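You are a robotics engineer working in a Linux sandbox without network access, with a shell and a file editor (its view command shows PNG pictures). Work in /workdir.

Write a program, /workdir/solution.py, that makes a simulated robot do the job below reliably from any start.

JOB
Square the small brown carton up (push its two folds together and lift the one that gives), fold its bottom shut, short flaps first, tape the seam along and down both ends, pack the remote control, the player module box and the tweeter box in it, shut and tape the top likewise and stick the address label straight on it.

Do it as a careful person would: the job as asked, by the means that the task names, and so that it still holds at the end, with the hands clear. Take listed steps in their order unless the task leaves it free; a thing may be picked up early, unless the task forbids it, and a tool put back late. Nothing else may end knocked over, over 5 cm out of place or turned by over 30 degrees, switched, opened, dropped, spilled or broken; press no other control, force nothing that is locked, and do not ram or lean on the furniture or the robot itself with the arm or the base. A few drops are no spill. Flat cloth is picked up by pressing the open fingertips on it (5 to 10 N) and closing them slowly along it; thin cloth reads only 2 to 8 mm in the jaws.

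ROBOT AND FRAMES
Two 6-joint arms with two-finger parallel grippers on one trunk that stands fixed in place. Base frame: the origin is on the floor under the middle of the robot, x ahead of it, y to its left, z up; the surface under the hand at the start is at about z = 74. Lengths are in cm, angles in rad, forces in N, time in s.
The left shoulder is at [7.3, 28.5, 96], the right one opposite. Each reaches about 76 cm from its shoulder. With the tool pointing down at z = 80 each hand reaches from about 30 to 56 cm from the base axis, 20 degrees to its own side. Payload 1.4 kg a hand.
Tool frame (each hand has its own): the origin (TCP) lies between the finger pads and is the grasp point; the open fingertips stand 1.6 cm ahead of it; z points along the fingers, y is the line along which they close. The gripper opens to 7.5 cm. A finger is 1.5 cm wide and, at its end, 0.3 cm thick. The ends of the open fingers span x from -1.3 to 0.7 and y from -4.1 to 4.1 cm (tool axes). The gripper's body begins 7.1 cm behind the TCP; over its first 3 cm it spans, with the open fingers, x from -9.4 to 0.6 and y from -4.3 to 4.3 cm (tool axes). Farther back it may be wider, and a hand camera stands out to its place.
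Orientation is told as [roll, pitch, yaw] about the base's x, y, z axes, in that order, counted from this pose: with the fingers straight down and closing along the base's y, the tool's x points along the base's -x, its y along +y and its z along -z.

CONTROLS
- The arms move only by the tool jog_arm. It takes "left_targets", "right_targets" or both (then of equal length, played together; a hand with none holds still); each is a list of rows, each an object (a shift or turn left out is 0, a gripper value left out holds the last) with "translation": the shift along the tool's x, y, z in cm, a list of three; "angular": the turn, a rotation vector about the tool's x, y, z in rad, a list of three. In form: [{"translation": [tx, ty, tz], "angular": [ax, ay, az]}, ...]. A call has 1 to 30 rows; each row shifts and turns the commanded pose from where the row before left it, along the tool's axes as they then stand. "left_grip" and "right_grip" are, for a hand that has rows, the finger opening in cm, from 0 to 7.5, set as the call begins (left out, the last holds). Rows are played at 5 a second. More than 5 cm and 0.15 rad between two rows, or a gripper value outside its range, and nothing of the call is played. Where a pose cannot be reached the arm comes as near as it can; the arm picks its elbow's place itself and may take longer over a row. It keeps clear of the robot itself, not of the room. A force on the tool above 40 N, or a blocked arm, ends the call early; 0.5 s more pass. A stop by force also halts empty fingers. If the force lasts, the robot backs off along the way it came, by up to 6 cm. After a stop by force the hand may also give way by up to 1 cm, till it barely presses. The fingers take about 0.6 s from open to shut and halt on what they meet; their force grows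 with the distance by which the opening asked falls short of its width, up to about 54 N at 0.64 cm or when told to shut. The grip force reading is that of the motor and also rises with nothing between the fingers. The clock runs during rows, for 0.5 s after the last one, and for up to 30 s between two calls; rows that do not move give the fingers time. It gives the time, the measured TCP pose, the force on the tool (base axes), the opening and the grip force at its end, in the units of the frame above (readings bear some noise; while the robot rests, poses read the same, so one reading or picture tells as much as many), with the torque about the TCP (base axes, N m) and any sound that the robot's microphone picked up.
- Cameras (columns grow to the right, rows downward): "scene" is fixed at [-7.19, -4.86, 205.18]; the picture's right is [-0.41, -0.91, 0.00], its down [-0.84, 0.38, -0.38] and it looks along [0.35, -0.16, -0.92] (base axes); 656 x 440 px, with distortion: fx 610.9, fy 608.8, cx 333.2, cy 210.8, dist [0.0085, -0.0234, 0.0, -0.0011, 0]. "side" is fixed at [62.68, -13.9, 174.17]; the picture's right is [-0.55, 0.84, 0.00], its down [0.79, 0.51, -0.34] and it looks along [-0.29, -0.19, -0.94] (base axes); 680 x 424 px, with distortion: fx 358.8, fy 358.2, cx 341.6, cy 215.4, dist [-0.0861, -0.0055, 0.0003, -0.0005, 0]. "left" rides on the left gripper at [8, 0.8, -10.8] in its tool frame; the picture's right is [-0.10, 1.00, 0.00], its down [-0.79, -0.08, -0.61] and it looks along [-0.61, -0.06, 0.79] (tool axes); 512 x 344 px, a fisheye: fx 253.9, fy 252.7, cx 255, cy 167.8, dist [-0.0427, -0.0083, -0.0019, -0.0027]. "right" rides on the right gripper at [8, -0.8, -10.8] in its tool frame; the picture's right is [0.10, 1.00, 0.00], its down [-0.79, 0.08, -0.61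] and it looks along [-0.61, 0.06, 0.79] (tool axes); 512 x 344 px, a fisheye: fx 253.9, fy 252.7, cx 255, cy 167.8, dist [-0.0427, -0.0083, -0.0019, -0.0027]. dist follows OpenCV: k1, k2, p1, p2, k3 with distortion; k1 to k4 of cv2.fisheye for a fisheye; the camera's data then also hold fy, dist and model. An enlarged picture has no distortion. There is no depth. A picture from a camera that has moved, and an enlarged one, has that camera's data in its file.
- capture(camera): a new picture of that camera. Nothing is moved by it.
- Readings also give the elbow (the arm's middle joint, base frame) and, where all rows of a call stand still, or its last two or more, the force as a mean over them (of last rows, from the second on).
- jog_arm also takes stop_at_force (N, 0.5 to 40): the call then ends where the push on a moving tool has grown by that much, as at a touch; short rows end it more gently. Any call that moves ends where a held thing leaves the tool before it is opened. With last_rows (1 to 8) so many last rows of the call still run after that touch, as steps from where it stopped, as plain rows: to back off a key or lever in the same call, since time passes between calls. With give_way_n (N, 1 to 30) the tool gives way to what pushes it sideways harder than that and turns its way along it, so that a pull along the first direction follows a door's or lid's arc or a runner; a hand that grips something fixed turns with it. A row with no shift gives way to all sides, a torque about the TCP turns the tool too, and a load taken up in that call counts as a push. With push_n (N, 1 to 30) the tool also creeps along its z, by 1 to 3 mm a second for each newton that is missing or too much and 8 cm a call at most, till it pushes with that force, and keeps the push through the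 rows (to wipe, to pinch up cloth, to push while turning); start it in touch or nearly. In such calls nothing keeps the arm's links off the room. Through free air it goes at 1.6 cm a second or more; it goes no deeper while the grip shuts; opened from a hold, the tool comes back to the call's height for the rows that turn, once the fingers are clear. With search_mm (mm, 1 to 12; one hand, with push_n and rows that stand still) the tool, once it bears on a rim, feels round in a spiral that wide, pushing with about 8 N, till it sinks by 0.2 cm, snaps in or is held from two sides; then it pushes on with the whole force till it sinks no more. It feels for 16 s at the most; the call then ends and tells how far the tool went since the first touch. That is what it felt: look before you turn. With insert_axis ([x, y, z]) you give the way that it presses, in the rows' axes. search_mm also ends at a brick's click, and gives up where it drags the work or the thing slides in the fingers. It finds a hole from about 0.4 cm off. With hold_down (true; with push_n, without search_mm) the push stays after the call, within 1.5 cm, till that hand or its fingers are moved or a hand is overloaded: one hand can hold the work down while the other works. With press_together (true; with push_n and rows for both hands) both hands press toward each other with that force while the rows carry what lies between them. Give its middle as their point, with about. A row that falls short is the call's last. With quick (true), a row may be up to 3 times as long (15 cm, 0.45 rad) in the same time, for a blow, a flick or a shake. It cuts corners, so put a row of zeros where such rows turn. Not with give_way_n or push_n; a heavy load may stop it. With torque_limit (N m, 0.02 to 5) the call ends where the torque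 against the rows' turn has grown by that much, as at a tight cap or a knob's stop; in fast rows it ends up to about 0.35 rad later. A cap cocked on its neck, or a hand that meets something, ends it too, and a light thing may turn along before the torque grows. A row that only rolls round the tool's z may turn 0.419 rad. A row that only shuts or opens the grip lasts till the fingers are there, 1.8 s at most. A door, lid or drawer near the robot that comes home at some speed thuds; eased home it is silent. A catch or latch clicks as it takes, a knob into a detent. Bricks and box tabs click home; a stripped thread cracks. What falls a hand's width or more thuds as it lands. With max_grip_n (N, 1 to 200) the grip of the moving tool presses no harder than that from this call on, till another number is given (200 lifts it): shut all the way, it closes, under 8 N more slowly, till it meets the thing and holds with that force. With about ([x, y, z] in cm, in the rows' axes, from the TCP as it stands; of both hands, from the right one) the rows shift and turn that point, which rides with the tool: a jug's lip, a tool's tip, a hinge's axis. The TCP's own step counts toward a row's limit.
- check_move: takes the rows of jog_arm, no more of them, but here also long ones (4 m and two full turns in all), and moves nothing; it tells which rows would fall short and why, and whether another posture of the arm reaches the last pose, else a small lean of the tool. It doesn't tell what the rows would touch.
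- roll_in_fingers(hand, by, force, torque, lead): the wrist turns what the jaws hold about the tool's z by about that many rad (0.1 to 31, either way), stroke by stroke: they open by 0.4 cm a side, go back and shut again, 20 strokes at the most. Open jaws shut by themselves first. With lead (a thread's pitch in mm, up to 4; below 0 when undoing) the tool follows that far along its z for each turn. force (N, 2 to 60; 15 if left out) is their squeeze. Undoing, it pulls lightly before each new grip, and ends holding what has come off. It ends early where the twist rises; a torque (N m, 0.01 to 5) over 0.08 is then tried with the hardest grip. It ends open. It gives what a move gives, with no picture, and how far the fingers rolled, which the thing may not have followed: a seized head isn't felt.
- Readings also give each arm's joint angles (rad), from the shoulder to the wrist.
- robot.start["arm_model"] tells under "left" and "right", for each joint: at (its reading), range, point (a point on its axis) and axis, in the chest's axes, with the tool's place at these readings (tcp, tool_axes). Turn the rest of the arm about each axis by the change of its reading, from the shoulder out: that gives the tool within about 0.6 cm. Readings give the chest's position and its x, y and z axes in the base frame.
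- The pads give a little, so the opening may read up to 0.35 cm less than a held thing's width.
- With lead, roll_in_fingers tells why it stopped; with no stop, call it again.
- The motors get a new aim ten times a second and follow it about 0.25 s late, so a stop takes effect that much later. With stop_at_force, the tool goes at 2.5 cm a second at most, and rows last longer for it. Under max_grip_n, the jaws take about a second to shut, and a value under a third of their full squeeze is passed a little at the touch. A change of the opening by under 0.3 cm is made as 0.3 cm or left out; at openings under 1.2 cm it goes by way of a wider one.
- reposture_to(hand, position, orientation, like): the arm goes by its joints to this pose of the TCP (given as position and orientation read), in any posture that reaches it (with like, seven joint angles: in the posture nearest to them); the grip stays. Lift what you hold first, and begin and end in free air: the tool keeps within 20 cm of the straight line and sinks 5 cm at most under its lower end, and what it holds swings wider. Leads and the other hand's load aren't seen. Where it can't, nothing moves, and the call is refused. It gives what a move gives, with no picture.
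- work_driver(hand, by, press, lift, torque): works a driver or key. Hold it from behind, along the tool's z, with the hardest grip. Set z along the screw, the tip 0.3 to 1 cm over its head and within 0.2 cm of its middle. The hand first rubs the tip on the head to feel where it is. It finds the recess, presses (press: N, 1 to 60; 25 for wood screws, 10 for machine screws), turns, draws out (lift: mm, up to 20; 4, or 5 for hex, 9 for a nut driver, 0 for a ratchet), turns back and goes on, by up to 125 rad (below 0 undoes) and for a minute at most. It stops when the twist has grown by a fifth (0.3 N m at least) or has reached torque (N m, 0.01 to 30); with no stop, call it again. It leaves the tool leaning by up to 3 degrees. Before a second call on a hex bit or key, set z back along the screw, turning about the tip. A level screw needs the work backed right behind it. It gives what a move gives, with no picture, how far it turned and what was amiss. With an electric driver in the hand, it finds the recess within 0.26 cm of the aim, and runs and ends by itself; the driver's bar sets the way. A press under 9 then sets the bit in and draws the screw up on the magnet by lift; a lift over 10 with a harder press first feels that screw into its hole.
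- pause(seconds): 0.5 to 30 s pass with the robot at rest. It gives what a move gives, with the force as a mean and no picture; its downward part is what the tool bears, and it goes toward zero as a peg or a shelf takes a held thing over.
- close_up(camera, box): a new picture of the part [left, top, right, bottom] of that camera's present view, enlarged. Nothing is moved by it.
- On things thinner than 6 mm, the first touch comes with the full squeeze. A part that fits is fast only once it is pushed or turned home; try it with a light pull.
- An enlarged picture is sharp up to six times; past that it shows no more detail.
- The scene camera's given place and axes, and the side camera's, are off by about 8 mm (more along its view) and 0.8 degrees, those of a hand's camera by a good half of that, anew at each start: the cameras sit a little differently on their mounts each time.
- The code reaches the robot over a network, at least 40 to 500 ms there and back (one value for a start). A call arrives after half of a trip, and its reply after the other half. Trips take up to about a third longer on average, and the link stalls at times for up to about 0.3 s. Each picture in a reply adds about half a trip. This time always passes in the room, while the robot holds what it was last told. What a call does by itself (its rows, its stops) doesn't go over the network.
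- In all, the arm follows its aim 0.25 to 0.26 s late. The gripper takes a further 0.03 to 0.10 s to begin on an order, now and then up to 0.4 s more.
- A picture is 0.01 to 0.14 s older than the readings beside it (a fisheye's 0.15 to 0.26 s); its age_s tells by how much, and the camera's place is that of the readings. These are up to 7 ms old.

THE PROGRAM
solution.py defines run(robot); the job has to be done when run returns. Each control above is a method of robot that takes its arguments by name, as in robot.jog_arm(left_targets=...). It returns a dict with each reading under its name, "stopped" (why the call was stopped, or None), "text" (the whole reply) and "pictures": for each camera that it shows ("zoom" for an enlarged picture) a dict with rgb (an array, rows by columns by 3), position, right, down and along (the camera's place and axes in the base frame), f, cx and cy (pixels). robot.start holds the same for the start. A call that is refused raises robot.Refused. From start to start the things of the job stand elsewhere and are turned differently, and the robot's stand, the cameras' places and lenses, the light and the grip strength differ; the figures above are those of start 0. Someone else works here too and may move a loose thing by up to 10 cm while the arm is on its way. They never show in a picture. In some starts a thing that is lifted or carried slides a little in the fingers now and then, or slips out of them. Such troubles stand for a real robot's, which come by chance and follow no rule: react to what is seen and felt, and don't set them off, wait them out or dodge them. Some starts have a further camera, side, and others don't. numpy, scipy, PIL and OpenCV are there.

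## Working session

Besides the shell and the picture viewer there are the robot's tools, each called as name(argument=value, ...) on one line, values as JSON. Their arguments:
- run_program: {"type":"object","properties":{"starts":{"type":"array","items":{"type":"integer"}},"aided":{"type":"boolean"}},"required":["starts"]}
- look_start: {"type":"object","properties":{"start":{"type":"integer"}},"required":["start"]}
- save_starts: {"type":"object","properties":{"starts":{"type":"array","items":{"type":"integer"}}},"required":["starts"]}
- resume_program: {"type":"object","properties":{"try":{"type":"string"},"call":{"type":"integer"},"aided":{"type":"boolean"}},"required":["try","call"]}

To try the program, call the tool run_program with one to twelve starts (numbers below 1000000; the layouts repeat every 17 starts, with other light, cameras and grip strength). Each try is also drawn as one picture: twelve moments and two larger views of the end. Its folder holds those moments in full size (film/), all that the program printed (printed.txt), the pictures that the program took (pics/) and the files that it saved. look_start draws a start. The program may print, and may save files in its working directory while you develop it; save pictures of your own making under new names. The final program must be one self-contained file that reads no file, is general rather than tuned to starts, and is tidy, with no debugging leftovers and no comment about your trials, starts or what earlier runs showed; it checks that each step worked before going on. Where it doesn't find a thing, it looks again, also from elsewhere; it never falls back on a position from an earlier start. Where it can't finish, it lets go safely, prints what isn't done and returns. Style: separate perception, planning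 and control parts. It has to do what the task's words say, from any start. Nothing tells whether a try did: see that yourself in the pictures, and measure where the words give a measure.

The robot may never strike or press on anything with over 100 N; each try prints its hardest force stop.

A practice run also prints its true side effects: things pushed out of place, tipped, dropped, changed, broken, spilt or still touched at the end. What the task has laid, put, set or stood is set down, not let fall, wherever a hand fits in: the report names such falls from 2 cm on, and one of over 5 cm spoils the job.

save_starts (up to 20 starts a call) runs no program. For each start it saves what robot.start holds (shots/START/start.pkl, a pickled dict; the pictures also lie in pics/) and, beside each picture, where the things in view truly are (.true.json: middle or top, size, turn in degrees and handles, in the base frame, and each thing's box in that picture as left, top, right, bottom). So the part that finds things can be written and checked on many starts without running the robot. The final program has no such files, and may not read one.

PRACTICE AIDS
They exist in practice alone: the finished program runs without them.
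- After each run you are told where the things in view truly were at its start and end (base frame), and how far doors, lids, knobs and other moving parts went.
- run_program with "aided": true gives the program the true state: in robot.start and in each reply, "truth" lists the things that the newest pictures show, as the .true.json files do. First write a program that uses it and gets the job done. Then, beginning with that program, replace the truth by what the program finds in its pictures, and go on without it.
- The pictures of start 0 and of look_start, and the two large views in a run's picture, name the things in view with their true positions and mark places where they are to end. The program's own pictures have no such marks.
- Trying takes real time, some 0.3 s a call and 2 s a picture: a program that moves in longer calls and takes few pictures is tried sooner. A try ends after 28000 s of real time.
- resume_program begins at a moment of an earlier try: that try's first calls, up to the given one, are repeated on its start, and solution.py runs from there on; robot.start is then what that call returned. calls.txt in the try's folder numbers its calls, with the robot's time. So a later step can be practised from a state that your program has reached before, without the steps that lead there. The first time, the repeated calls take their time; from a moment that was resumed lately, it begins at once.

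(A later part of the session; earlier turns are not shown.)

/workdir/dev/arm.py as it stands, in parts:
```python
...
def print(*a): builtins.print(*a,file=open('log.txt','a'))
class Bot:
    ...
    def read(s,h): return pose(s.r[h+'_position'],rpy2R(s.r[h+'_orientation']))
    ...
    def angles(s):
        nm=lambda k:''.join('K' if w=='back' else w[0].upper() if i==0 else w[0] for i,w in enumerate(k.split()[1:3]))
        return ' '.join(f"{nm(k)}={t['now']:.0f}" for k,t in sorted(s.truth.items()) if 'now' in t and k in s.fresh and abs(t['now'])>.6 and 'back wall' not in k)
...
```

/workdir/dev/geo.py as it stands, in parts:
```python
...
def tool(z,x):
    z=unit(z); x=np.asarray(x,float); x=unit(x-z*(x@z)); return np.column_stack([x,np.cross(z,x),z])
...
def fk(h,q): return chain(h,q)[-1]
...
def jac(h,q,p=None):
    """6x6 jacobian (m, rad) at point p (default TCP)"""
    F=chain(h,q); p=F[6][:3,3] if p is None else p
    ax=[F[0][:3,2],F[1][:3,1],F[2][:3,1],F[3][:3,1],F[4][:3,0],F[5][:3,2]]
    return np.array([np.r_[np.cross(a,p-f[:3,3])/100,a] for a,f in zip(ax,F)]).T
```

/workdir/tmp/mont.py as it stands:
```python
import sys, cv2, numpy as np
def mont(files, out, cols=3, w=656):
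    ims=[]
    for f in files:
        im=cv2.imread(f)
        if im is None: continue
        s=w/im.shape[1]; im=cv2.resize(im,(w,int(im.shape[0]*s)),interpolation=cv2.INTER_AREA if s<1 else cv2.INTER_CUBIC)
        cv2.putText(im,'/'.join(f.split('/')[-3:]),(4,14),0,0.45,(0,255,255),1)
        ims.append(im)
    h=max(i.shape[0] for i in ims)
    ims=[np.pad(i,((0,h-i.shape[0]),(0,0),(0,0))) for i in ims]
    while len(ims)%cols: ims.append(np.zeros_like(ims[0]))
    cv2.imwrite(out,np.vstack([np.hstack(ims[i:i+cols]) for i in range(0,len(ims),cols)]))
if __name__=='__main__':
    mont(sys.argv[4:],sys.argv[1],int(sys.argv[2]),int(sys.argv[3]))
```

```bash
mkdir -p /workdir/src; cd /workdir; cat > src/a_geometry.py <<'E'
"""Square up, fold, tape, pack and label the small brown carton with two arms.

Lengths are in cm, angles in rad, forces in N. A pose is a 4x4 matrix, and most
functions take whole stacks of them. The parts of the program are

    geometry and models   shapes and sizes of the robot and of the things
    perception            finds the things in pictures and calibrates the arms
    planning              chooses places, hand postures and ways between them
    control               drives the soft arms along planned ways
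    the job               the steps in their order, each with its check
"""
from dataclasses import dataclass, field, replace

import cv2
import numpy as np
from scipy import ndimage
from scipy.spatial.transform import Rotation

# =============================================================================
# Geometry
# =============================================================================

X, Y, Z = np.eye(3)
QUARTER = np.pi / 2


def vec(x=0., y=0., z=0.):
    return np.stack(np.broadcast_arrays(x, y, z), -1).astype(float)


def norm(v):
    return np.sqrt(np.einsum('...i,...i', v, v))


def unit(v):
    return v / (norm(v)[..., None] + 1e-12)


def wrap(angle, period=2 * np.pi):
    return (angle + period / 2) % period - period / 2


def at(point):
    """The unturned pose at a point."""
    point = np.asarray(point, float)
    pose = np.zeros(point.shape[:-1] + (4, 4)) + np.eye(4)
    pose[..., :3, 3] = point
    return pose


def shift(x=0., y=0., z=0.):
    return at(vec(x, y, z))


def turn(axis, angle):
    """A rotation about one unit axis."""
    x, y, z = axis
    cross = np.array([[0, -z, y, 0], [z, 0, -x, 0], [-y, x, 0, 0], [0, 0, 0, 0]])
    angle = np.asarray(angle, float)[..., None, None]
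    return np.eye(4) + np.sin(angle) * cross + (1 - np.cos(angle)) * (cross @ cross)


def twist(six):
    """The pose for a shift followed by a rotation vector."""
    return at(six[:3]) @ turn(unit(six[3:]), norm(six[3:]))


def rotation_vector(pose):
    return Rotation.from_matrix(pose[..., :3, :3]).as_rotvec()


def origin(pose):
    return pose[..., :3, 3]


def heading(pose):
    return np.arctan2(pose[..., 1, 0], pose[..., 0, 0])


def rotate(pose, vector):
    return np.einsum('...ij,...j->...i', pose[..., :3, :3], vector)


def apply(pose, point):
    return rotate(pose, point) + origin(pose)


def inverse(pose):
    result = at(-np.einsum('...ji,...j->...i', pose[..., :3, :3], origin(pose)))
    result[..., :3, :3] = np.swapaxes(pose[..., :3, :3], -1, -2)
    return result


def attitude(pose):
    """The rotation of a pose alone."""
    return at(-origin(pose)) @ pose


def blend(first, last, share):
    """Poses on the straight way between two."""
    share = np.asarray(share, float)
    spin = rotation_vector(inverse(first) @ last)
    return at(share[..., None] * (origin(last) - origin(first))) @ first @ turn(unit(spin), share * norm(spin))


def distance(first, last):
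    """How far apart and how much turned two poses are."""
    step = inverse(first) @ last
    return norm(origin(step)), np.arccos(np.clip(np.einsum('...ii', step) / 2 - 1, -1, 1))


def grid(*ranges):
    """All combinations of the values, as one column for each range."""
    return [column.ravel() for column in np.meshgrid(*ranges, indexing='ij')]


def span(low, high, step):
    return np.linspace(low, high, int(round(abs(high - low) / step)) + 1)


class Boxes:
    """A set of cuboids, given by the poses of their middles and their sizes."""

    def __init__(self, poses=(), sizes=()):
        self.poses = np.reshape(poses, (-1, 4, 4))
        self.sizes = np.reshape(sizes, (-1, 3)).astype(float)

    def __add__(self, other):
        return Boxes(np.concatenate([self.poses, other.poses]), np.concatenate([self.sizes, other.sizes]))

    def gap(self, points):
        """The distance of points from the nearest box, negative inside it."""
        flat = np.ascontiguousarray(np.reshape(points, (-1, 3)).T, np.float32)
        nearest = np.full(flat.shape[1], 99, np.float32)
        for back, size in zip(np.float32(inverse(self.poses)), np.float32(self.sizes)):
            beyond = np.abs(back[:3, :3] @ flat + back[:3, 3:]) - size[:, None] / 2
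            gap = np.sqrt((np.maximum(beyond, 0) ** 2).sum(0)) + np.minimum(beyond.max(0), 0)
            nearest = np.minimum(nearest, gap)
        return nearest.reshape(np.shape(points)[:-1])

    def hide(self, eye, points):
        """Which points lie behind a box, seen from the eye."""
        hidden = np.zeros(len(points), bool)
        for back, size in zip(inverse(self.poses), self.sizes):
            start = apply(back, eye)
            way = back[:3, :3] @ (points - eye).T + 1e-9
            near, far = (-size / 2 - start)[:, None] / way, (size / 2 - start)[:, None] / way
            enter, leave = np.minimum(near, far).max(0), np.maximum(near, far).min(0)
            hidden |= (enter < leave) & (enter < 1) & (leave > 0)
        return hidden
E
cat > src/b_models.py <<'E'


# =============================================================================
# Model of the robot
# =============================================================================

LEFT, RIGHT = HANDS = 'left', 'right'
SIDE = {LEFT: -1, RIGHT: 1}
OTHER = {LEFT: RIGHT, RIGHT: LEFT}
SHOULDER = {LEFT: vec(6, 30, 96), RIGHT: vec(6, -30, 96)}
TABLE_Z = 74.

# The joints: swing, shoulder, elbow, wrist pitch, wrist yaw, roll.
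JOINT_LOW = np.array([-2.583, -1.536, .035, -1.536, -1.536, -2.059])
JOINT_HIGH = np.array([2.583, 2.059, 3.054, 1.536, 1.536, 2.059])
JOINT_AXES = np.array([Z, Y, Y, Y, X, Z])
JOINT_STIFFNESS = np.array([8000., 8000, 8000, 1000, 1000, 1000])
LINKS = at([[0, 0, 0], [2, 0, 0], [0, 0, 26.4], [-6, 0, 24.5], [0, 0, 7.4], [0, 0, 3.55], [4.4, 0, 13.08]])

TIP = vec(-.3, 0, 1.6)
TIP_HALF = vec(.8, .3, 0)

# Balls (x, y, z, radius) that cover the arm, each in the frame of its link.
FINGER_BALLS = np.array([[-.3, .2, 1.1, .6], [-.8, .4, -.5, 1], [-.3, .6, -2.4, 1], [-2.6, .6, -2.3, 1.1],
                         [-.5, 1.2, -4.9, 1.3], [-3, 1.2, -4.7, 1.4], [-5.6, 1.2, -5.4, 1.4], [-8.1, 1.2, -6.3, 1.3]])
GRIPPER_BALLS = np.array([[x, y, -8, 1.7] for x in (-7.7, -4.4, -1) for y in (-2.9, 0, 2.9)]
                         + [[-4.4, 0, -11.8, 3.2], [-7.8, 0, -11, 1.9], [-4.4, 0, -16.6, 3.5],
                            [2, 0, -12.4, .9], [5, 0, -12.4, .9], [8.4, 0, -12, 1.9]])
LINK_BALLS = {4: np.array([[-4.5, 0, 0, 3.4]]),
              3: np.array([[0, 0, 0, 4.6]]),
              2: np.array([[-6, 0, z, 3.7] for z in (18, 13, 8, 3)] + [[0, 0, 0, 4.8]]),
              1: np.array([[0, 0, z, 4.] for z in (19, 13, 7)])}
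HAND_BALLS = 2 * len(FINGER_BALLS) + len(GRIPPER_BALLS) + 2

TRUNK = Boxes(at([[4, 0, 85], [6, 30, 94], [6, -30, 94], [-7, 0, 125]]),
              [[24, 80, 6], [10, 9, 12], [10, 9, 12], [10, 12, 80]])
TABLE = Boxes(shift(40, 0, TABLE_Z - 10), [300, 300, 20])


def link_poses(hand, joints):
    """The poses of the six links and of the tool."""
    poses = [at(SHOULDER[hand])]
    for index, axis in enumerate(JOINT_AXES):
        poses.append(poses[-1] @ LINKS[index] @ turn(axis, joints[..., index]))
    return poses[1:] + [poses[-1] @ LINKS[6]]


def tool_pose(hand, joints):
    return link_poses(hand, joints)[6]


def solve_joints(hand, pose):
    """The joint angles for a tool pose, and the least room to a limit (negative: out of reach)."""
    upper, fore, crook = 26.4, np.hypot(6, 24.5), np.arctan2(6, 24.5)
    wrist = apply(pose, vec(-4.4, 0, -16.63)) - SHOULDER[hand]
    swing = np.arctan2(wrist[..., 1], wrist[..., 0])
    axes = turn(Z, -swing) @ pose
    pitch = wrap(np.arctan2(axes[..., 0, 2], axes[..., 2, 2]) - 2.35) + 2.35
    out = norm(wrist[..., :2]) - 2 - 7.4 * np.sin(pitch)
    rise = wrist[..., 2] - 7.4 * np.cos(pitch)
    length = np.hypot(out, rise)
    bend = np.arccos(np.clip((length ** 2 - upper ** 2 - fore ** 2) / (2 * upper * fore), -1, 1))
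    shoulder = np.arctan2(out, rise) - np.arctan2(fore * np.sin(bend), upper + fore * np.cos(bend))
    joints = np.stack([swing, shoulder, bend + crook, pitch - shoulder - bend - crook,
                       -np.arcsin(np.clip(axes[..., 1, 2], -1, 1)), np.arctan2(axes[..., 1, 0], axes[..., 1, 1])], -1)
    room = np.minimum(joints - JOINT_LOW, JOINT_HIGH - joints).min(-1)
    return joints, np.minimum(room, np.minimum(upper + fore - length, norm(wrist[..., :2]) - 6) / 10)


def deflection(hand, joints, wrench):
    """How far the joints give when the tool exerts a force and a torque (N cm) at the TCP."""
    poses = link_poses(hand, joints)
    force, torque = wrench[..., :3], wrench[..., 3:]
    loads = [(rotate(pose, axis) * (np.cross(origin(poses[6]) - origin(pose), force) + torque)).sum(-1)
             for pose, axis in zip(poses, JOINT_AXES)]
    return np.stack(loads, -1) / JOINT_STIFFNESS


def place_balls(pose, balls):
    centres = balls[..., :3] @ np.swapaxes(pose[..., :3, :3], -1, -2) + origin(pose)[..., None, :]
    return np.concatenate([centres, np.broadcast_to(balls[..., 3:], centres.shape[:-1] + (1,))], -1)


def arm_balls(hand, joints, opening, load=None):
    """Balls that cover an arm, from the fingertips to the upper arm, and then those of its load."""
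    poses = link_poses(hand, joints)
    finger = FINGER_BALLS + [0, opening / 2, 0, 0]
    fingers = np.stack([finger, finger * [1, -1, 1, 1]], 1).reshape(-1, 4)
    parts = [(6, fingers), (6, GRIPPER_BALLS), *LINK_BALLS.items()] + ([] if load is None else [(6, load)])
    return np.concatenate([place_balls(poses[link], balls) for link, balls in parts], -2)


def ball_gaps(some, others):
    """For each of some balls, the distance to the nearest of the others."""
    a, b = np.float32(some[..., :3] - vec(30, 0, 90)), np.float32(others[..., :3] - vec(30, 0, 90))
    square = (a * a).sum(-1)[..., None] + (b * b).sum(-1)[..., None, :] - 2 * a @ np.swapaxes(b, -1, -2)
    return (np.sqrt(np.abs(square)) - np.float32(others[..., None, :, 3])).min(-1) - some[..., 3]


def posture(yaw=0., tilt=0., lean=0.):
    """Fingers down with the gripper's body toward yaw, then tilted that way and leant to its left."""
    return turn(Z, yaw) @ turn(Y, -np.asarray(tilt)) @ turn(X, lean) @ turn(Y, np.pi)


def tip_at(point, postures, tool_point=TIP):
    """Tool poses that put a point of the tool on a point."""
    return at(point) @ postures @ at(-tool_point)


def touch(point, normal, postures):
    """Tool poses in which the shut fingertips just touch a surface with this outward normal."""
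    lead = np.abs(rotate(inverse(postures), normal)) @ TIP_HALF
    return tip_at(point + lead[..., None] * normal, postures)


# =============================================================================
# Models of the things
# =============================================================================

LENGTH, WIDTH, FLAP, CARD = 20., 14., 7., .36
LONG_HINGE, SHORT_HINGE = 4.85, 4.45
LID = LONG_HINGE + CARD / 2
NEAR, RIGHT_END, FAR, LEFT_END = range(4)
END = {LEFT: LEFT_END, RIGHT: RIGHT_END}
FLAT = .035


@dataclass(frozen=True)
class Carton:
    """A tube of four walls with four flaps at either mouth.

    Its x runs to the right end wall. Upright, its first four flaps are the upper
    ones; lying, they are the near ones. A flap's angle is 0 in line with its wall.
    """
    x: float
    y: float
    yaw: float
    upright: bool = False
    shear: float = QUARTER
    flaps: tuple = (0.,) * 8

    @property
    def height(self):
        """The height of the tube's middle above the table."""
        if self.upright:
            return max(LID, LONG_HINGE + FLAP * np.cos(min(self.flaps[4::2])))
        return CARD + WIDTH / 2 * np.sin(self.shear)

    @property
    def foot(self):
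        return shift(self.x, self.y, TABLE_Z) @ turn(Z, self.yaw)

    @property
    def middle(self):
        return self.foot @ shift(z=self.height)

    @property
    def top(self):
        return self.middle @ shift(z=LID)

    def walls(self):
        """The middles of the walls: x along the wall, y inward, z toward the first mouth."""
        along, across = X * LENGTH / 2, rotate(turn(Z, self.shear), X * WIDTH / 2)
        tube = self.middle @ turn(X, 0 if self.upright else QUARTER)
        return (tube @ at([-across, along, across, -along]) @ turn(Z, [0, self.shear, np.pi, np.pi + self.shear])
                @ shift(y=-CARD / 2))

    def hinges(self):
        """The middles of the eight hinges: y inward, z along the unfolded flap."""
        walls, up = self.walls(), shift(z=[LONG_HINGE, SHORT_HINGE] * 2)
        return np.concatenate([walls @ up, walls @ turn(Y, np.pi) @ up])

    def boxes(self):
        flaps = self.hinges() @ turn(X, -np.array(self.flaps)) @ shift(z=FLAP / 2)
        return Boxes(np.concatenate([self.walls(), flaps]),
                     [[LENGTH, CARD, 2 * LONG_HINGE], [WIDTH, CARD, 2 * SHORT_HINGE]] * 2
                     + [[LENGTH - .3, CARD, FLAP], [WIDTH - .5, CARD, FLAP]] * 4)

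    def folded(self, angles):
        """The same carton with some flaps at other angles."""
        return replace(self, flaps=tuple(angles.get(index, angle) for index, angle in enumerate(self.flaps)))


# The tape gun's x runs from its handle to its roller, its z out of the red hub.
GUN_Z = TABLE_Z + 2.9
ROLLER, ROLLER_RADIUS = vec(14.15, -5.05), 1.2
HUB, HUB_RADIUS, ROLL_RADIUS = vec(3.65, .9, 2.6), 3.7, 5.35
HANDLE_Y, HANDLE_WIDTH = -1.65, 2.2
GUN_WEIGHT, GUN_BALANCE = 4.3, vec(1.5, -.3)
GUN_BALLS = np.array([[*ROLLER[:2], z, 1.3] for z in (-1.8, 0, 1.8)] + [[11, -2.8, 0, 2.]]
                     + [[HUB[0] + 2.7 * np.cos(a), HUB[1] + 2.7 * np.sin(a), 0, 3.] for a in np.arange(8) * np.pi / 4]
                     + [[x, HANDLE_Y, 0, 1.7] for x in (-14, -11.5, -9, -6.5, -4)])
E
cat > dev/build.py <<'E'
import glob
def source(): return ''.join(open(f).read() for f in sorted(glob.glob('/workdir/src/*.py')))
if __name__=='__main__': open('/workdir/dev/sol.py','w').write(source())
E
python3 dev/build.py; python3 - <<'E'
import sys,pickle,time; sys.path.insert(0,'/workdir/dev')
import geo
from sol import *
np.set_printoptions(precision=2,suppress=True,linewidth=200)
q=np.array([.3,.5,1.8,.6,-.4,.7]); T=tool_pose(LEFT,q); print(np.abs(T-geo.fk('left',q)).max(),solve_joints(LEFT,T))
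print(deflection(LEFT,q,np.array([1,2,3,10,0,0.])),geo.jac('left',q).T@np.array([1,2,3,.1,0,0])/np.array([80,80,80,10,10,10]))
s=pickle.load(open('/workdir/runs/038_start12/state_185.pkl','rb'))['truth']
for k,t in s.items():
    if k.startswith('C'): print(k,t.get('size'),t.get('centre'),t.get('pivot'),t.get('now'))
E
```

```text
7.105427357601002e-15 (array([ 0.3,  0.5,  1.8,  0.6, -0.4,  0.7]), np.float64(0.9360000000000002))
[ 0.01 -0.02 -0.02 -0.04 -0.06  0.02] [ 0.01 -0.02 -0.02 -0.04 -0.06  0.02]
C inside [18.8, 12.8] None None None
C back bottom flap None [46.0, -3.3, 90.7] [49.5, -4.0, 90.7] 90.3
C right bottom flap None [41.2, -9.2, 90.3] [40.6, -12.7, 90.3] 90.0
C front bottom flap None [38.9, -2.0, 90.7] [35.4, -1.3, 90.7] 90.3
C left bottom flap None [43.7, 3.8, 90.3] [44.3, 7.3, 90.3] 90.0
C back wall None [49.5, -4.0, 85.9] [47.5, -13.8, 85.9] 90.1
C left wall None [44.3, 7.3, 85.9] [51.2, 5.9, 85.9] 89.9
C back top flap None [49.1, -3.9, 77.5] [49.5, -4.0, 81.1] 6.0
C front top flap None [35.3, -1.3, 77.5] [35.4, -1.3, 81.1] -1.5
C left top flap None [44.3, 7.3, 77.9] [44.3, 7.3, 81.5] 1.2
C [20.0, 9.6, 0.4] [35.4, -1.3, 85.9] None None
C right wall None [40.6, -12.7, 85.9] [33.7, -11.2, 85.9] 89.9
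C right top flap None [40.4, -12.7, 77.9] [40.4, -12.7, 81.5] -0.0
```

```bash
cd /workdir; sed -i 's/LONG_HINGE, SHORT_HINGE = 4.85, 4.45/LONG_HINGE, SHORT_HINGE = 4.82, 4.44/' src/b_models.py; cat > src/d_planning.py <<'E'


# =============================================================================
# Planning
# =============================================================================

CM_PER_RAD = 12.
AMPLE = 3.
# The nearer a part of the finger is to its tip, the closer it may come to things.
FINGER_SLACK = np.repeat([9, 3, 1.7, 1.7, .7, .7, .5, .3], 2)


@dataclass
class Ways:
    """Alternative ways for a hand to do something, each a series of tool poses."""
    poses: np.ndarray
    opening: float = 0.
    liking: np.ndarray = 0.
    load: np.ndarray = None
    slack: np.ndarray = field(default_factory=lambda: FINGER_SLACK)

    def __post_init__(self):
        if isinstance(self.poses, list):
            self.poses = np.stack(np.broadcast_arrays(*self.poses), -3)
        self.poses = self.poses.reshape((-1,) + self.poses.shape[-3:])
        self.liking = np.broadcast_to(self.liking, len(self.poses))


def clearance(balls, obstacles, others=None, slack=FINGER_SLACK):
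    """How far an arm stays from the table, the robot, the obstacles and other balls."""
    gaps = (obstacles + TRUNK + TABLE).gap(balls[..., :3]) - balls[..., 3]
    if others is not None:
        gaps = np.minimum(gaps, ball_gaps(balls, others))
    gaps[..., :len(slack)] += slack
    upper_arm = slice(HAND_BALLS + 5, HAND_BALLS + 8)
    gaps[..., upper_arm] += [0, 3, 9]
    own = ball_gaps(balls[..., :HAND_BALLS, :], balls[..., upper_arm, :]).min(-1)
    return np.minimum(gaps.min(-1), own + 1)


def rate(hand, ways, obstacles, others):
    """The ways within reach, best first: their numbers, their least room and the arm's balls."""
    joints, room = solve_joints(hand, ways.poses)
    room = np.minimum(room.min(1) * CM_PER_RAD, AMPLE)
    numbers = np.argsort(-room - ways.liking)[:300]
    balls = arm_balls(hand, joints[numbers], ways.opening, ways.load)
    room = np.minimum(room[numbers], clearance(balls, obstacles, others, ways.slack).min(1))
    order = np.argsort(-room - ways.liking[numbers])[:30]
    return numbers[order], room[order], balls[order]


def choose(ways, obstacles, others=None):
    """The number of the best way for each hand, and the least room that these leave."""
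    rated = {hand: rate(hand, options, obstacles, others) for hand, options in ways.items()}
    if len(rated) == 1:
        (hand, (numbers, room, _)), = rated.items()
        return {hand: numbers[0]}, room[0]
    (left, left_room, left_balls), (right, right_room, right_balls) = rated[LEFT], rated[RIGHT]
    gaps = ball_gaps(left_balls[:, None], right_balls[None])
    gaps[..., :len(FINGER_SLACK)] += np.minimum(FINGER_SLACK, 1.5)
    room = np.minimum(np.minimum(left_room[:, None], right_room), gaps.min((2, 3)) - .5)
    i, j = np.unravel_index(np.argmax(room + ways[LEFT].liking[left, None] + ways[RIGHT].liking[right]), room.shape)
    return {LEFT: left[i], RIGHT: right[j]}, room[i, j]
E
python3 dev/build.py; cat > tmp/f1.py <<'E'
import sys,pickle,time; sys.path.insert(0,'/workdir/dev')
from sol import *
np.set_printoptions(precision=2,suppress=True,linewidth=200)
D=np.radians
def fam(*r):
    g=grid(*r); return posture(*g),np.array(g).T
def near(P,nom,k=1): return -k*distance(P,nom)[1]
def ops(cx,cy,yaw):
    L=Carton(cx,cy,yaw); F=L.foot; out={}
    P,g=fam(span(D(50),D(130),D(20)),span(-.2,.6,.2),span(-.6,.6,.2))
    out['squeeze']=({LEFT:Ways([F@tip_at(vec(-10.3,0,.3),P)],0,near(P,posture(QUARTER,0,-.4),2)),RIGHT:Ways([F@tip_at(vec(24.3,0,.3),P)],0,near(P,posture(QUARTER,0,0),2))},Boxes(),g)
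    P,g=fam([QUARTER],span(-.3,.6,.1),[.5])
    out['sweep']=({RIGHT:Ways([F@tip_at(vec(10+11.8*np.cos(t),0,.3+11.8*np.sin(t)),P,vec(-.3,-2.25,1.6)) for t in(.6,1.57,2.35)],4.5,near(P,posture(QUARTER,.1,.5)))},Boxes(),g)
    t,l,r=grid(span(.6,1.4,.1),span(.5,1.1,.15),span(-.6,.6,.3)); g=np.c_[t,l,r]
    out['roll']=({h:Ways([F@tip_at(vec(s*10.5,v,z),posture(QUARTER,t-a,s*l)@turn(Z,r)) for v,z,a in((0,7.4,0),(-4,15.5,1.25),(0,12,1.25))],0,-abs(l-.6)-abs(r)) for h,s in SIDE.items()},Boxes(),g)
    for nm,fl in(('B',0),('T',QUARTER)):
        C=Carton(cx,cy,yaw,True,QUARTER,(0,)*4+(fl,)*4); Hn=C.hinges(); T=C.top
        P,g=fam(span(D(30),D(150),D(20)),span(-.2,.8,.2),span(-.9,.9,.15)); Pw=attitude(T)@P
        def onflap(i,a,r): G=Hn[i]@turn(X,-a); return touch(apply(G,vec(0,-.2,r)),rotate(G,-Y),Pw)
        out['short'+nm]=({h:Ways([onflap(END[h],a,4.5) for a in(0,1,1.95)],0,near(P,posture(QUARTER,.2,s*.5))) for h,s in SIDE.items()},C.folded({1:2,3:2}).boxes(),g)
        Cs=C.folded({1:1.57,3:1.57})
        out['sym'+nm]=({h:Ways([onflap(i,a,5.5) for a in(.6,1.57)],0,near(P,posture(QUARTER,0,SIDE[h]*.6))) for h,i in((LEFT,NEAR),(RIGHT,FAR))},Cs.folded({0:1.57,2:1.57}).boxes(),g)
        lam,fl2=grid(span(.9,1.6,.1),[0,np.pi]); g=np.c_[lam,fl2]
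        def corner(i,a,back=0): return Hn[i]@turn(X,-a)@shift(-8.6,0,5.2)@posture(0,lam)@turn(Z,fl2)@shift(z=-back)
        W=lambda i:Ways([corner(i,0,5),corner(i,0),corner(i,1.1)],2,-abs(lam-1.2))
        out['nearL'+nm]=({LEFT:W(NEAR)},Boxes(),g); out['farR'+nm]=({RIGHT:W(FAR)},Boxes(),g)
        y,l=grid(span(-.5,.5,.1),span(-.4,.4,.1)); g=np.c_[y,l]
        out['slant'+nm]=({RIGHT:Ways([T@shift(0,1.5,z)@turn(Z,y)@turn(X,l)@tip_at(vec(-5.5),posture(0,-.68)) for z in(0,9)],0,-abs(y)-abs(l),slack=np.full(25,1.5)+np.r_[[9]*16,[0]*9])},Cs.boxes(),g)
        y,l=grid(span(-.1,.1,.1),span(-.2,.6,.1)); g=np.c_[y,l]
        out['twotip'+nm]=({RIGHT:Ways([T@tip_at(vec(0,1.3,z),posture(QUARTER+y,l)) for z in(0,9)],7.5,-abs(y)-abs(l-.1))},Cs.boxes(),g)
        tau,gam,g2=grid(span(-.1,.4,.1),D(span(-110,-80,10)),D(span(-110,-50,15))); g=np.c_[tau,gam,g2]
        Tg=shift(-3.6,HANDLE_Y,-.6)@posture(np.pi,-tau)
        G=lambda u,z,ga:T@shift(u,0,z)@turn(Y,-ga)@turn(X,QUARTER)@at(-ROLLER)
        out['gun'+nm]=({RIGHT:Ways([G(14,-5,gam)@Tg,G(11.6,-5,gam)@Tg,G(8,2.5,gam)@Tg,G(-3,1.2,g2)@Tg],2.2,-abs(tau))},Cs.folded({0:1.57,2:1.57}).boxes(),g)
    return out
if __name__=='__main__':
  first=True
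  for cx,cy in((42,-3),(40,-12),(40,-20),(36,-12),(36,-18),(36,-24),(32,-14),(32,-20)):
    for yaw in(-75,-90,-105,-120):
        o=ops(cx,cy,D(yaw))
        if first: print(' '*13,*[k.rjust(7) for k in o]); first=False
        print(f'{cx:3} {cy:4} {yaw:4}',*[f'{choose(w,b)[1]:7.1f}' for w,b,g in o.values()])
E
time python3 tmp/f1.py
```

```text
              squeeze   sweep    roll  shortB    symB  nearLB   farRB  slantB twotipB    gunB  shortT    symT  nearLT   farRT  slantT twotipT    gunT
 42   -3  -75     3.0     3.0     3.0     2.2     3.0     3.0    -4.8     2.7     3.0     3.0     2.2     3.0     3.0    -2.0     2.7     3.0     3.0
 42   -3  -90     3.0     3.0     3.0     2.2     3.0     1.1     3.0     2.0     3.0     3.0     2.2     3.0     1.8     3.0     2.0     3.0     3.0
 42   -3 -105     3.0     3.0     3.0     2.2     3.0    -5.6     3.0     1.4     2.8     3.0     2.2     3.0    -4.2     1.8     1.4     3.0     3.0
 42   -3 -120     3.0     3.0     0.9     2.2     3.0   -11.7     3.0    -0.3     1.8     3.0     2.2     3.0   -11.2     1.7    -0.3     3.0     3.0
 40  -12  -75     3.0     3.0     2.9     2.2     3.0     3.0    -7.0     2.7     3.0     3.0     2.2     3.0     3.0    -3.3     2.7     3.0     3.0
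 40  -12  -90     3.0     3.0     2.8     2.2     3.0     3.0     0.3     2.1     3.0     3.0     2.2     3.0     3.0     3.0     2.1     3.0     2.9
 40  -12 -105     3.0     3.0     3.0     2.2     3.0     0.6     3.0     1.2     3.0     3.0     2.2     3.0     0.6     3.0     1.2     3.0     3.0
 40  -12 -120     3.0     3.0     0.9     2.2     3.0   -11.6     0.5     0.9     3.0     3.0     2.2     3.0   -10.7    -1.7     0.9     3.0     3.0
 40  -20  -75     3.0     2.9     2.4     1.9     3.0     3.0    -8.2     3.0     3.0     3.0     2.2     3.0     3.0    -6.8     3.0     3.0     3.0
 40  -20  -90     3.0     3.0     2.5     1.9     3.0     3.0    -3.5     2.7     3.0     3.0     2.2     3.0     3.0    -0.7     2.7     3.0     3.0
 40  -20 -105     3.0     3.0     3.0     1.9     3.0     2.4     1.3     2.4     3.0     3.0     2.2     3.0     2.4     3.0     2.4     3.0     3.0
 40  -20 -120     3.0     3.0    -2.4     1.9     3.0    -9.1     3.0     1.6     3.0     3.0     1.9     3.0    -7.6     2.4     1.6     3.0     3.0
 36  -12  -75     3.0     3.0     2.5     2.2     3.0     3.0    -3.6     2.7     3.0     3.0     2.2     3.0     3.0    -0.7     2.7     3.0     3.0
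 36  -12  -90     3.0     3.0     3.0     2.2     3.0     3.0     1.1     2.4     3.0     3.0     2.2     3.0     3.0     3.0     2.4     3.0     2.9
 36  -12 -105     3.0     3.0     2.9     2.2     3.0     1.1     3.0     1.6     3.0     3.0     2.2     3.0     1.1     2.6     1.6     3.0     3.0
 36  -12 -120     3.0     3.0    -0.0     2.2     3.0    -8.1    -0.3     0.9     3.0     3.0     2.2     3.0    -6.9    -5.4     0.9     3.0     3.0
 36  -18  -75     3.0     3.0     2.5     2.2     3.0     3.0    -6.4     2.9     3.0     3.0     2.2     3.0     3.0    -3.1     2.9     3.0     3.0
 36  -18  -90     3.0     3.0     3.0     2.2     3.0     3.0    -1.4     2.7     3.0     3.0     2.2     3.0     3.0     1.4     2.7     3.0     3.0
 36  -18 -105     3.0     3.0     2.5     2.2     3.0     2.5     2.2     2.0     3.0     3.0     2.2     3.0     2.5     2.9     2.0     3.0     3.0
 36  -18 -120     3.0     3.0     0.9     1.9     2.9    -3.8     2.6     1.2     3.0     3.0     2.2     3.0    -2.4     0.5     1.2     3.0     3.0
 36  -24  -75     3.0     3.0     1.4     1.9     3.0     3.0    -9.1     3.0     3.0     3.0     1.9     2.8     3.0    -7.6     3.0     3.0     3.0
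 36  -24  -90     3.0     3.0     2.3     1.9     3.0     3.0    -4.0     2.6     3.0     3.0     1.9     3.0     3.0    -1.2     2.6     3.0     3.0
 36  -24 -105     3.0     3.0     2.0     1.9     3.0     3.0    -0.3     2.7     3.0     3.0     1.9     3.0     3.0     2.5     2.7     3.0     3.0
 36  -24 -120     2.9     3.0    -0.0     1.9     3.0     0.4     2.4     2.0     3.0     3.0     1.9     3.0     0.4     1.9     2.0     3.0     3.0
 32  -14  -75     3.0     3.0     2.3     2.2     2.9     3.0    -2.5     2.7     3.0     3.0     1.7     3.0     1.7     0.2     2.7     3.0     3.0
 32  -14  -90     3.0     3.0     2.4     2.2     3.0     3.0     0.8     2.1     3.0     3.0     2.2     3.0     3.0     3.0     2.1     3.0     3.0
 32  -14 -105     3.0     3.0     2.2     2.2     3.0     2.1     2.3     1.2     3.0     2.6     1.7     3.0     2.1     2.1     1.2     3.0     2.3
 32  -14 -120     3.0     3.0    -2.6     2.2     3.0    -4.2     0.2     0.9     3.0     0.7     1.9     3.0    -2.7    -5.7     0.9     3.0     2.1
 32  -20  -75     3.0     3.0     2.4     2.2     3.0     3.0    -4.7     3.0     3.0     3.0     1.7     3.0     1.7    -1.9     3.0     3.0     3.0
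 32  -20  -90     3.0     3.0     2.3     2.2     3.0     3.0    -1.5     2.7     3.0     2.9     2.2     3.0     3.0     1.3     2.7     3.0     3.0
 32  -20 -105     3.0     3.0     1.5     2.2     3.0     3.0     1.2     2.4     3.0     2.8     1.7     3.0     3.0     2.9     2.4     3.0     2.0
 32  -20 -120     3.0     3.0    -0.8     2.2     3.0     0.2     2.0     1.6     3.0     0.8     1.9     3.0     0.2     1.1     1.6     3.0     0.3
real	0m7.207s
user	0m6.660s
sys	0m0.636s
```

```bash
cd /workdir; cat > tmp/f2.py <<'E'
from f1 import *
def without(B,i): k=np.arange(len(B.poses))!=i; return Boxes(B.poses[k],B.sizes[k])
for cx,cy in((42,-3),(40,-14),(36,-20),(32,-18)):
    for yaw in(-80,-95,-110):
      o=[]
      for fl in(0,QUARTER):
        C=Carton(cx,cy,D(yaw),True,QUARTER,(0,1.55,0,1.55)+(fl,)*4); Hn=C.hinges()
        lam,fl2=grid(span(0,1.6,.1),[0,np.pi])
        for h,i in((LEFT,NEAR),(LEFT,FAR),(RIGHT,NEAR),(RIGHT,FAR)):
            s=SIDE[h]*(1 if i==NEAR else -1)
            def corner(a,back=0): return Hn[i]@turn(X,-a)@turn(Z,0 if s<0 else np.pi)@shift(-8.6,0,5.5)@posture(0,lam)@turn(Z,fl2)@shift(z=-back)
            w=Ways([corner(0,5),corner(0),corner(.55),corner(1.05)],0,0)
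            k,r=choose({h:w},without(C.folded({2-i:0 if h==LEFT else .6}).boxes(),4+i)); k=k[h]
            o.append(f'{h[0]}{"NF"[i//2]} {r:4.1f} {lam[k]:.1f}{"f" if fl2[k] else " "}')
      print(cx,cy,yaw,' | '.join(o))
E
cd tmp; python3 f2.py
```

```text
42 -3 -80 lN  3.0 1.5  | lF  2.7 1.4  | rN -4.9 1.4f | rF -1.7 0.8f | lN  2.7 1.4  | lF  0.8 1.3  | rN -3.3 1.4f | rF  1.9 0.7f
42 -3 -95 lN  0.6 1.4  | lF  3.0 1.0f | rN  1.4 1.3  | rF  3.0 0.7f | lN  0.7 1.2f | lF  3.0 1.0f | rN  1.4 1.1f | rF  3.0 0.7f
42 -3 -110 lN -7.7 1.4f | lF -4.8 0.9f | rN  2.2 1.4  | rF  2.2 1.4  | lN -6.4 1.4f | lF -2.4 0.7f | rN  1.6 1.3  | rF  0.4 1.1 
40 -14 -80 lN  3.0 1.5  | lF  2.9 1.5  | rN -6.1 1.4f | rF -2.6 0.2f | lN  2.7 1.4  | lF  1.7 1.3  | rN -4.6 1.4f | rF  1.1 0.4f
40 -14 -95 lN  3.0 1.5  | lF  2.7 1.4  | rN -2.8 1.4f | rF  1.3 0.7f | lN  3.0 1.5  | lF  2.7 1.4  | rN -0.9 1.4f | rF  3.0 0.7f
40 -14 -110 lN  0.2 1.5  | lF -2.1 1.4f | rN  2.3 1.3f | rF  3.0 1.1f | lN  0.2 1.5  | lF -1.0 1.4  | rN  3.0 1.1f | rF  3.0 1.1f
36 -20 -80 lN  3.0 1.5  | lF  3.0 1.5  | rN -5.8 1.4f | rF -0.5 0.0f | lN  2.7 1.4  | lF  1.7 1.3  | rN -4.2 1.4f | rF  1.1 0.4f
36 -20 -95 lN  3.0 1.5  | lF  3.0 1.5  | rN -3.3 1.4f | rF  0.6 0.4f | lN  3.0 1.5  | lF  2.7 1.4  | rN -1.3 1.4f | rF  2.9 0.7f
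36 -20 -110 lN  1.8 1.5  | lF  2.3 1.4  | rN -0.5 1.4f | rF  2.5 0.8f | lN  1.8 1.5  | lF  2.3 1.4  | rN  1.3 1.5f | rF  3.0 1.0f
32 -18 -80 lN  2.7 1.4  | lF  2.7 1.4  | rN -4.3 1.3f | rF  0.0 0.3f | lN  1.7 1.3  | lF  0.7 1.2  | rN -2.3 1.4f | rF  2.0 0.6f
32 -18 -95 lN  3.0 1.5  | lF  3.0 1.5  | rN -1.9 1.4f | rF  1.3 0.5f | lN  2.7 1.4  | lF  1.7 1.3  | rN  0.5 1.4f | rF  3.0 0.8f
32 -18 -110 lN  2.0 1.5  | lF  2.3 1.4  | rN  0.2 1.3f | rF  2.2 1.0f | lN  2.0 1.5  | lF  2.3 1.4  | rN  0.9 0.6f | rF  2.7 1.1f
```

```bash
cd /workdir
python3 tmp/mont.py tmp/a.png 4 420 $(for n in 1 2 6 7 8 9 14 15 20 27 33 45; do echo shots/$n/pics/000_scene.png; done); python3 - <<'E'
import pickle,numpy as np
P=[];S=[]
for n in range(51):
    s=pickle.load(open(f'/workdir/shots/{n}/start.pkl','rb')); p=s['pictures']['scene']; P.append([*p['position'],p['f'],*p['rgb'].shape[:2],*s['left_position'],*s['right_position']]); S.append('side' in s['pictures'])
P=np.array(P); np.set_printoptions(precision=0,suppress=True,linewidth=200); print(P.min(0)); print(P.max(0)); print(np.mean(S)); print({k:type(v).__name__ for k,v in p.items()}); print([k for k in s if not k.startswith(('left','right'))])
E
```

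```text
[ -12. -117.  104.  306.  440.  656.   23.   -5.   95.   24.  -42.   95.]
[ 68.  32. 222. 611. 440. 656.  34.  37. 102.  40.   3. 103.]
1.0
{'position': 'ndarray', 'right': 'ndarray', 'down': 'ndarray', 'along': 'ndarray', 'f': 'float', 'cx': 'float', 'cy': 'float', 'fy': 'float', 'dist': 'ndarray', 'model': 'str', 'age_s': 'float', 'rgb': 'ndarray'}
['stopped', 'text', 'clock', 'chest position', 'chest axes', 'pictures', 'arm_model']
```

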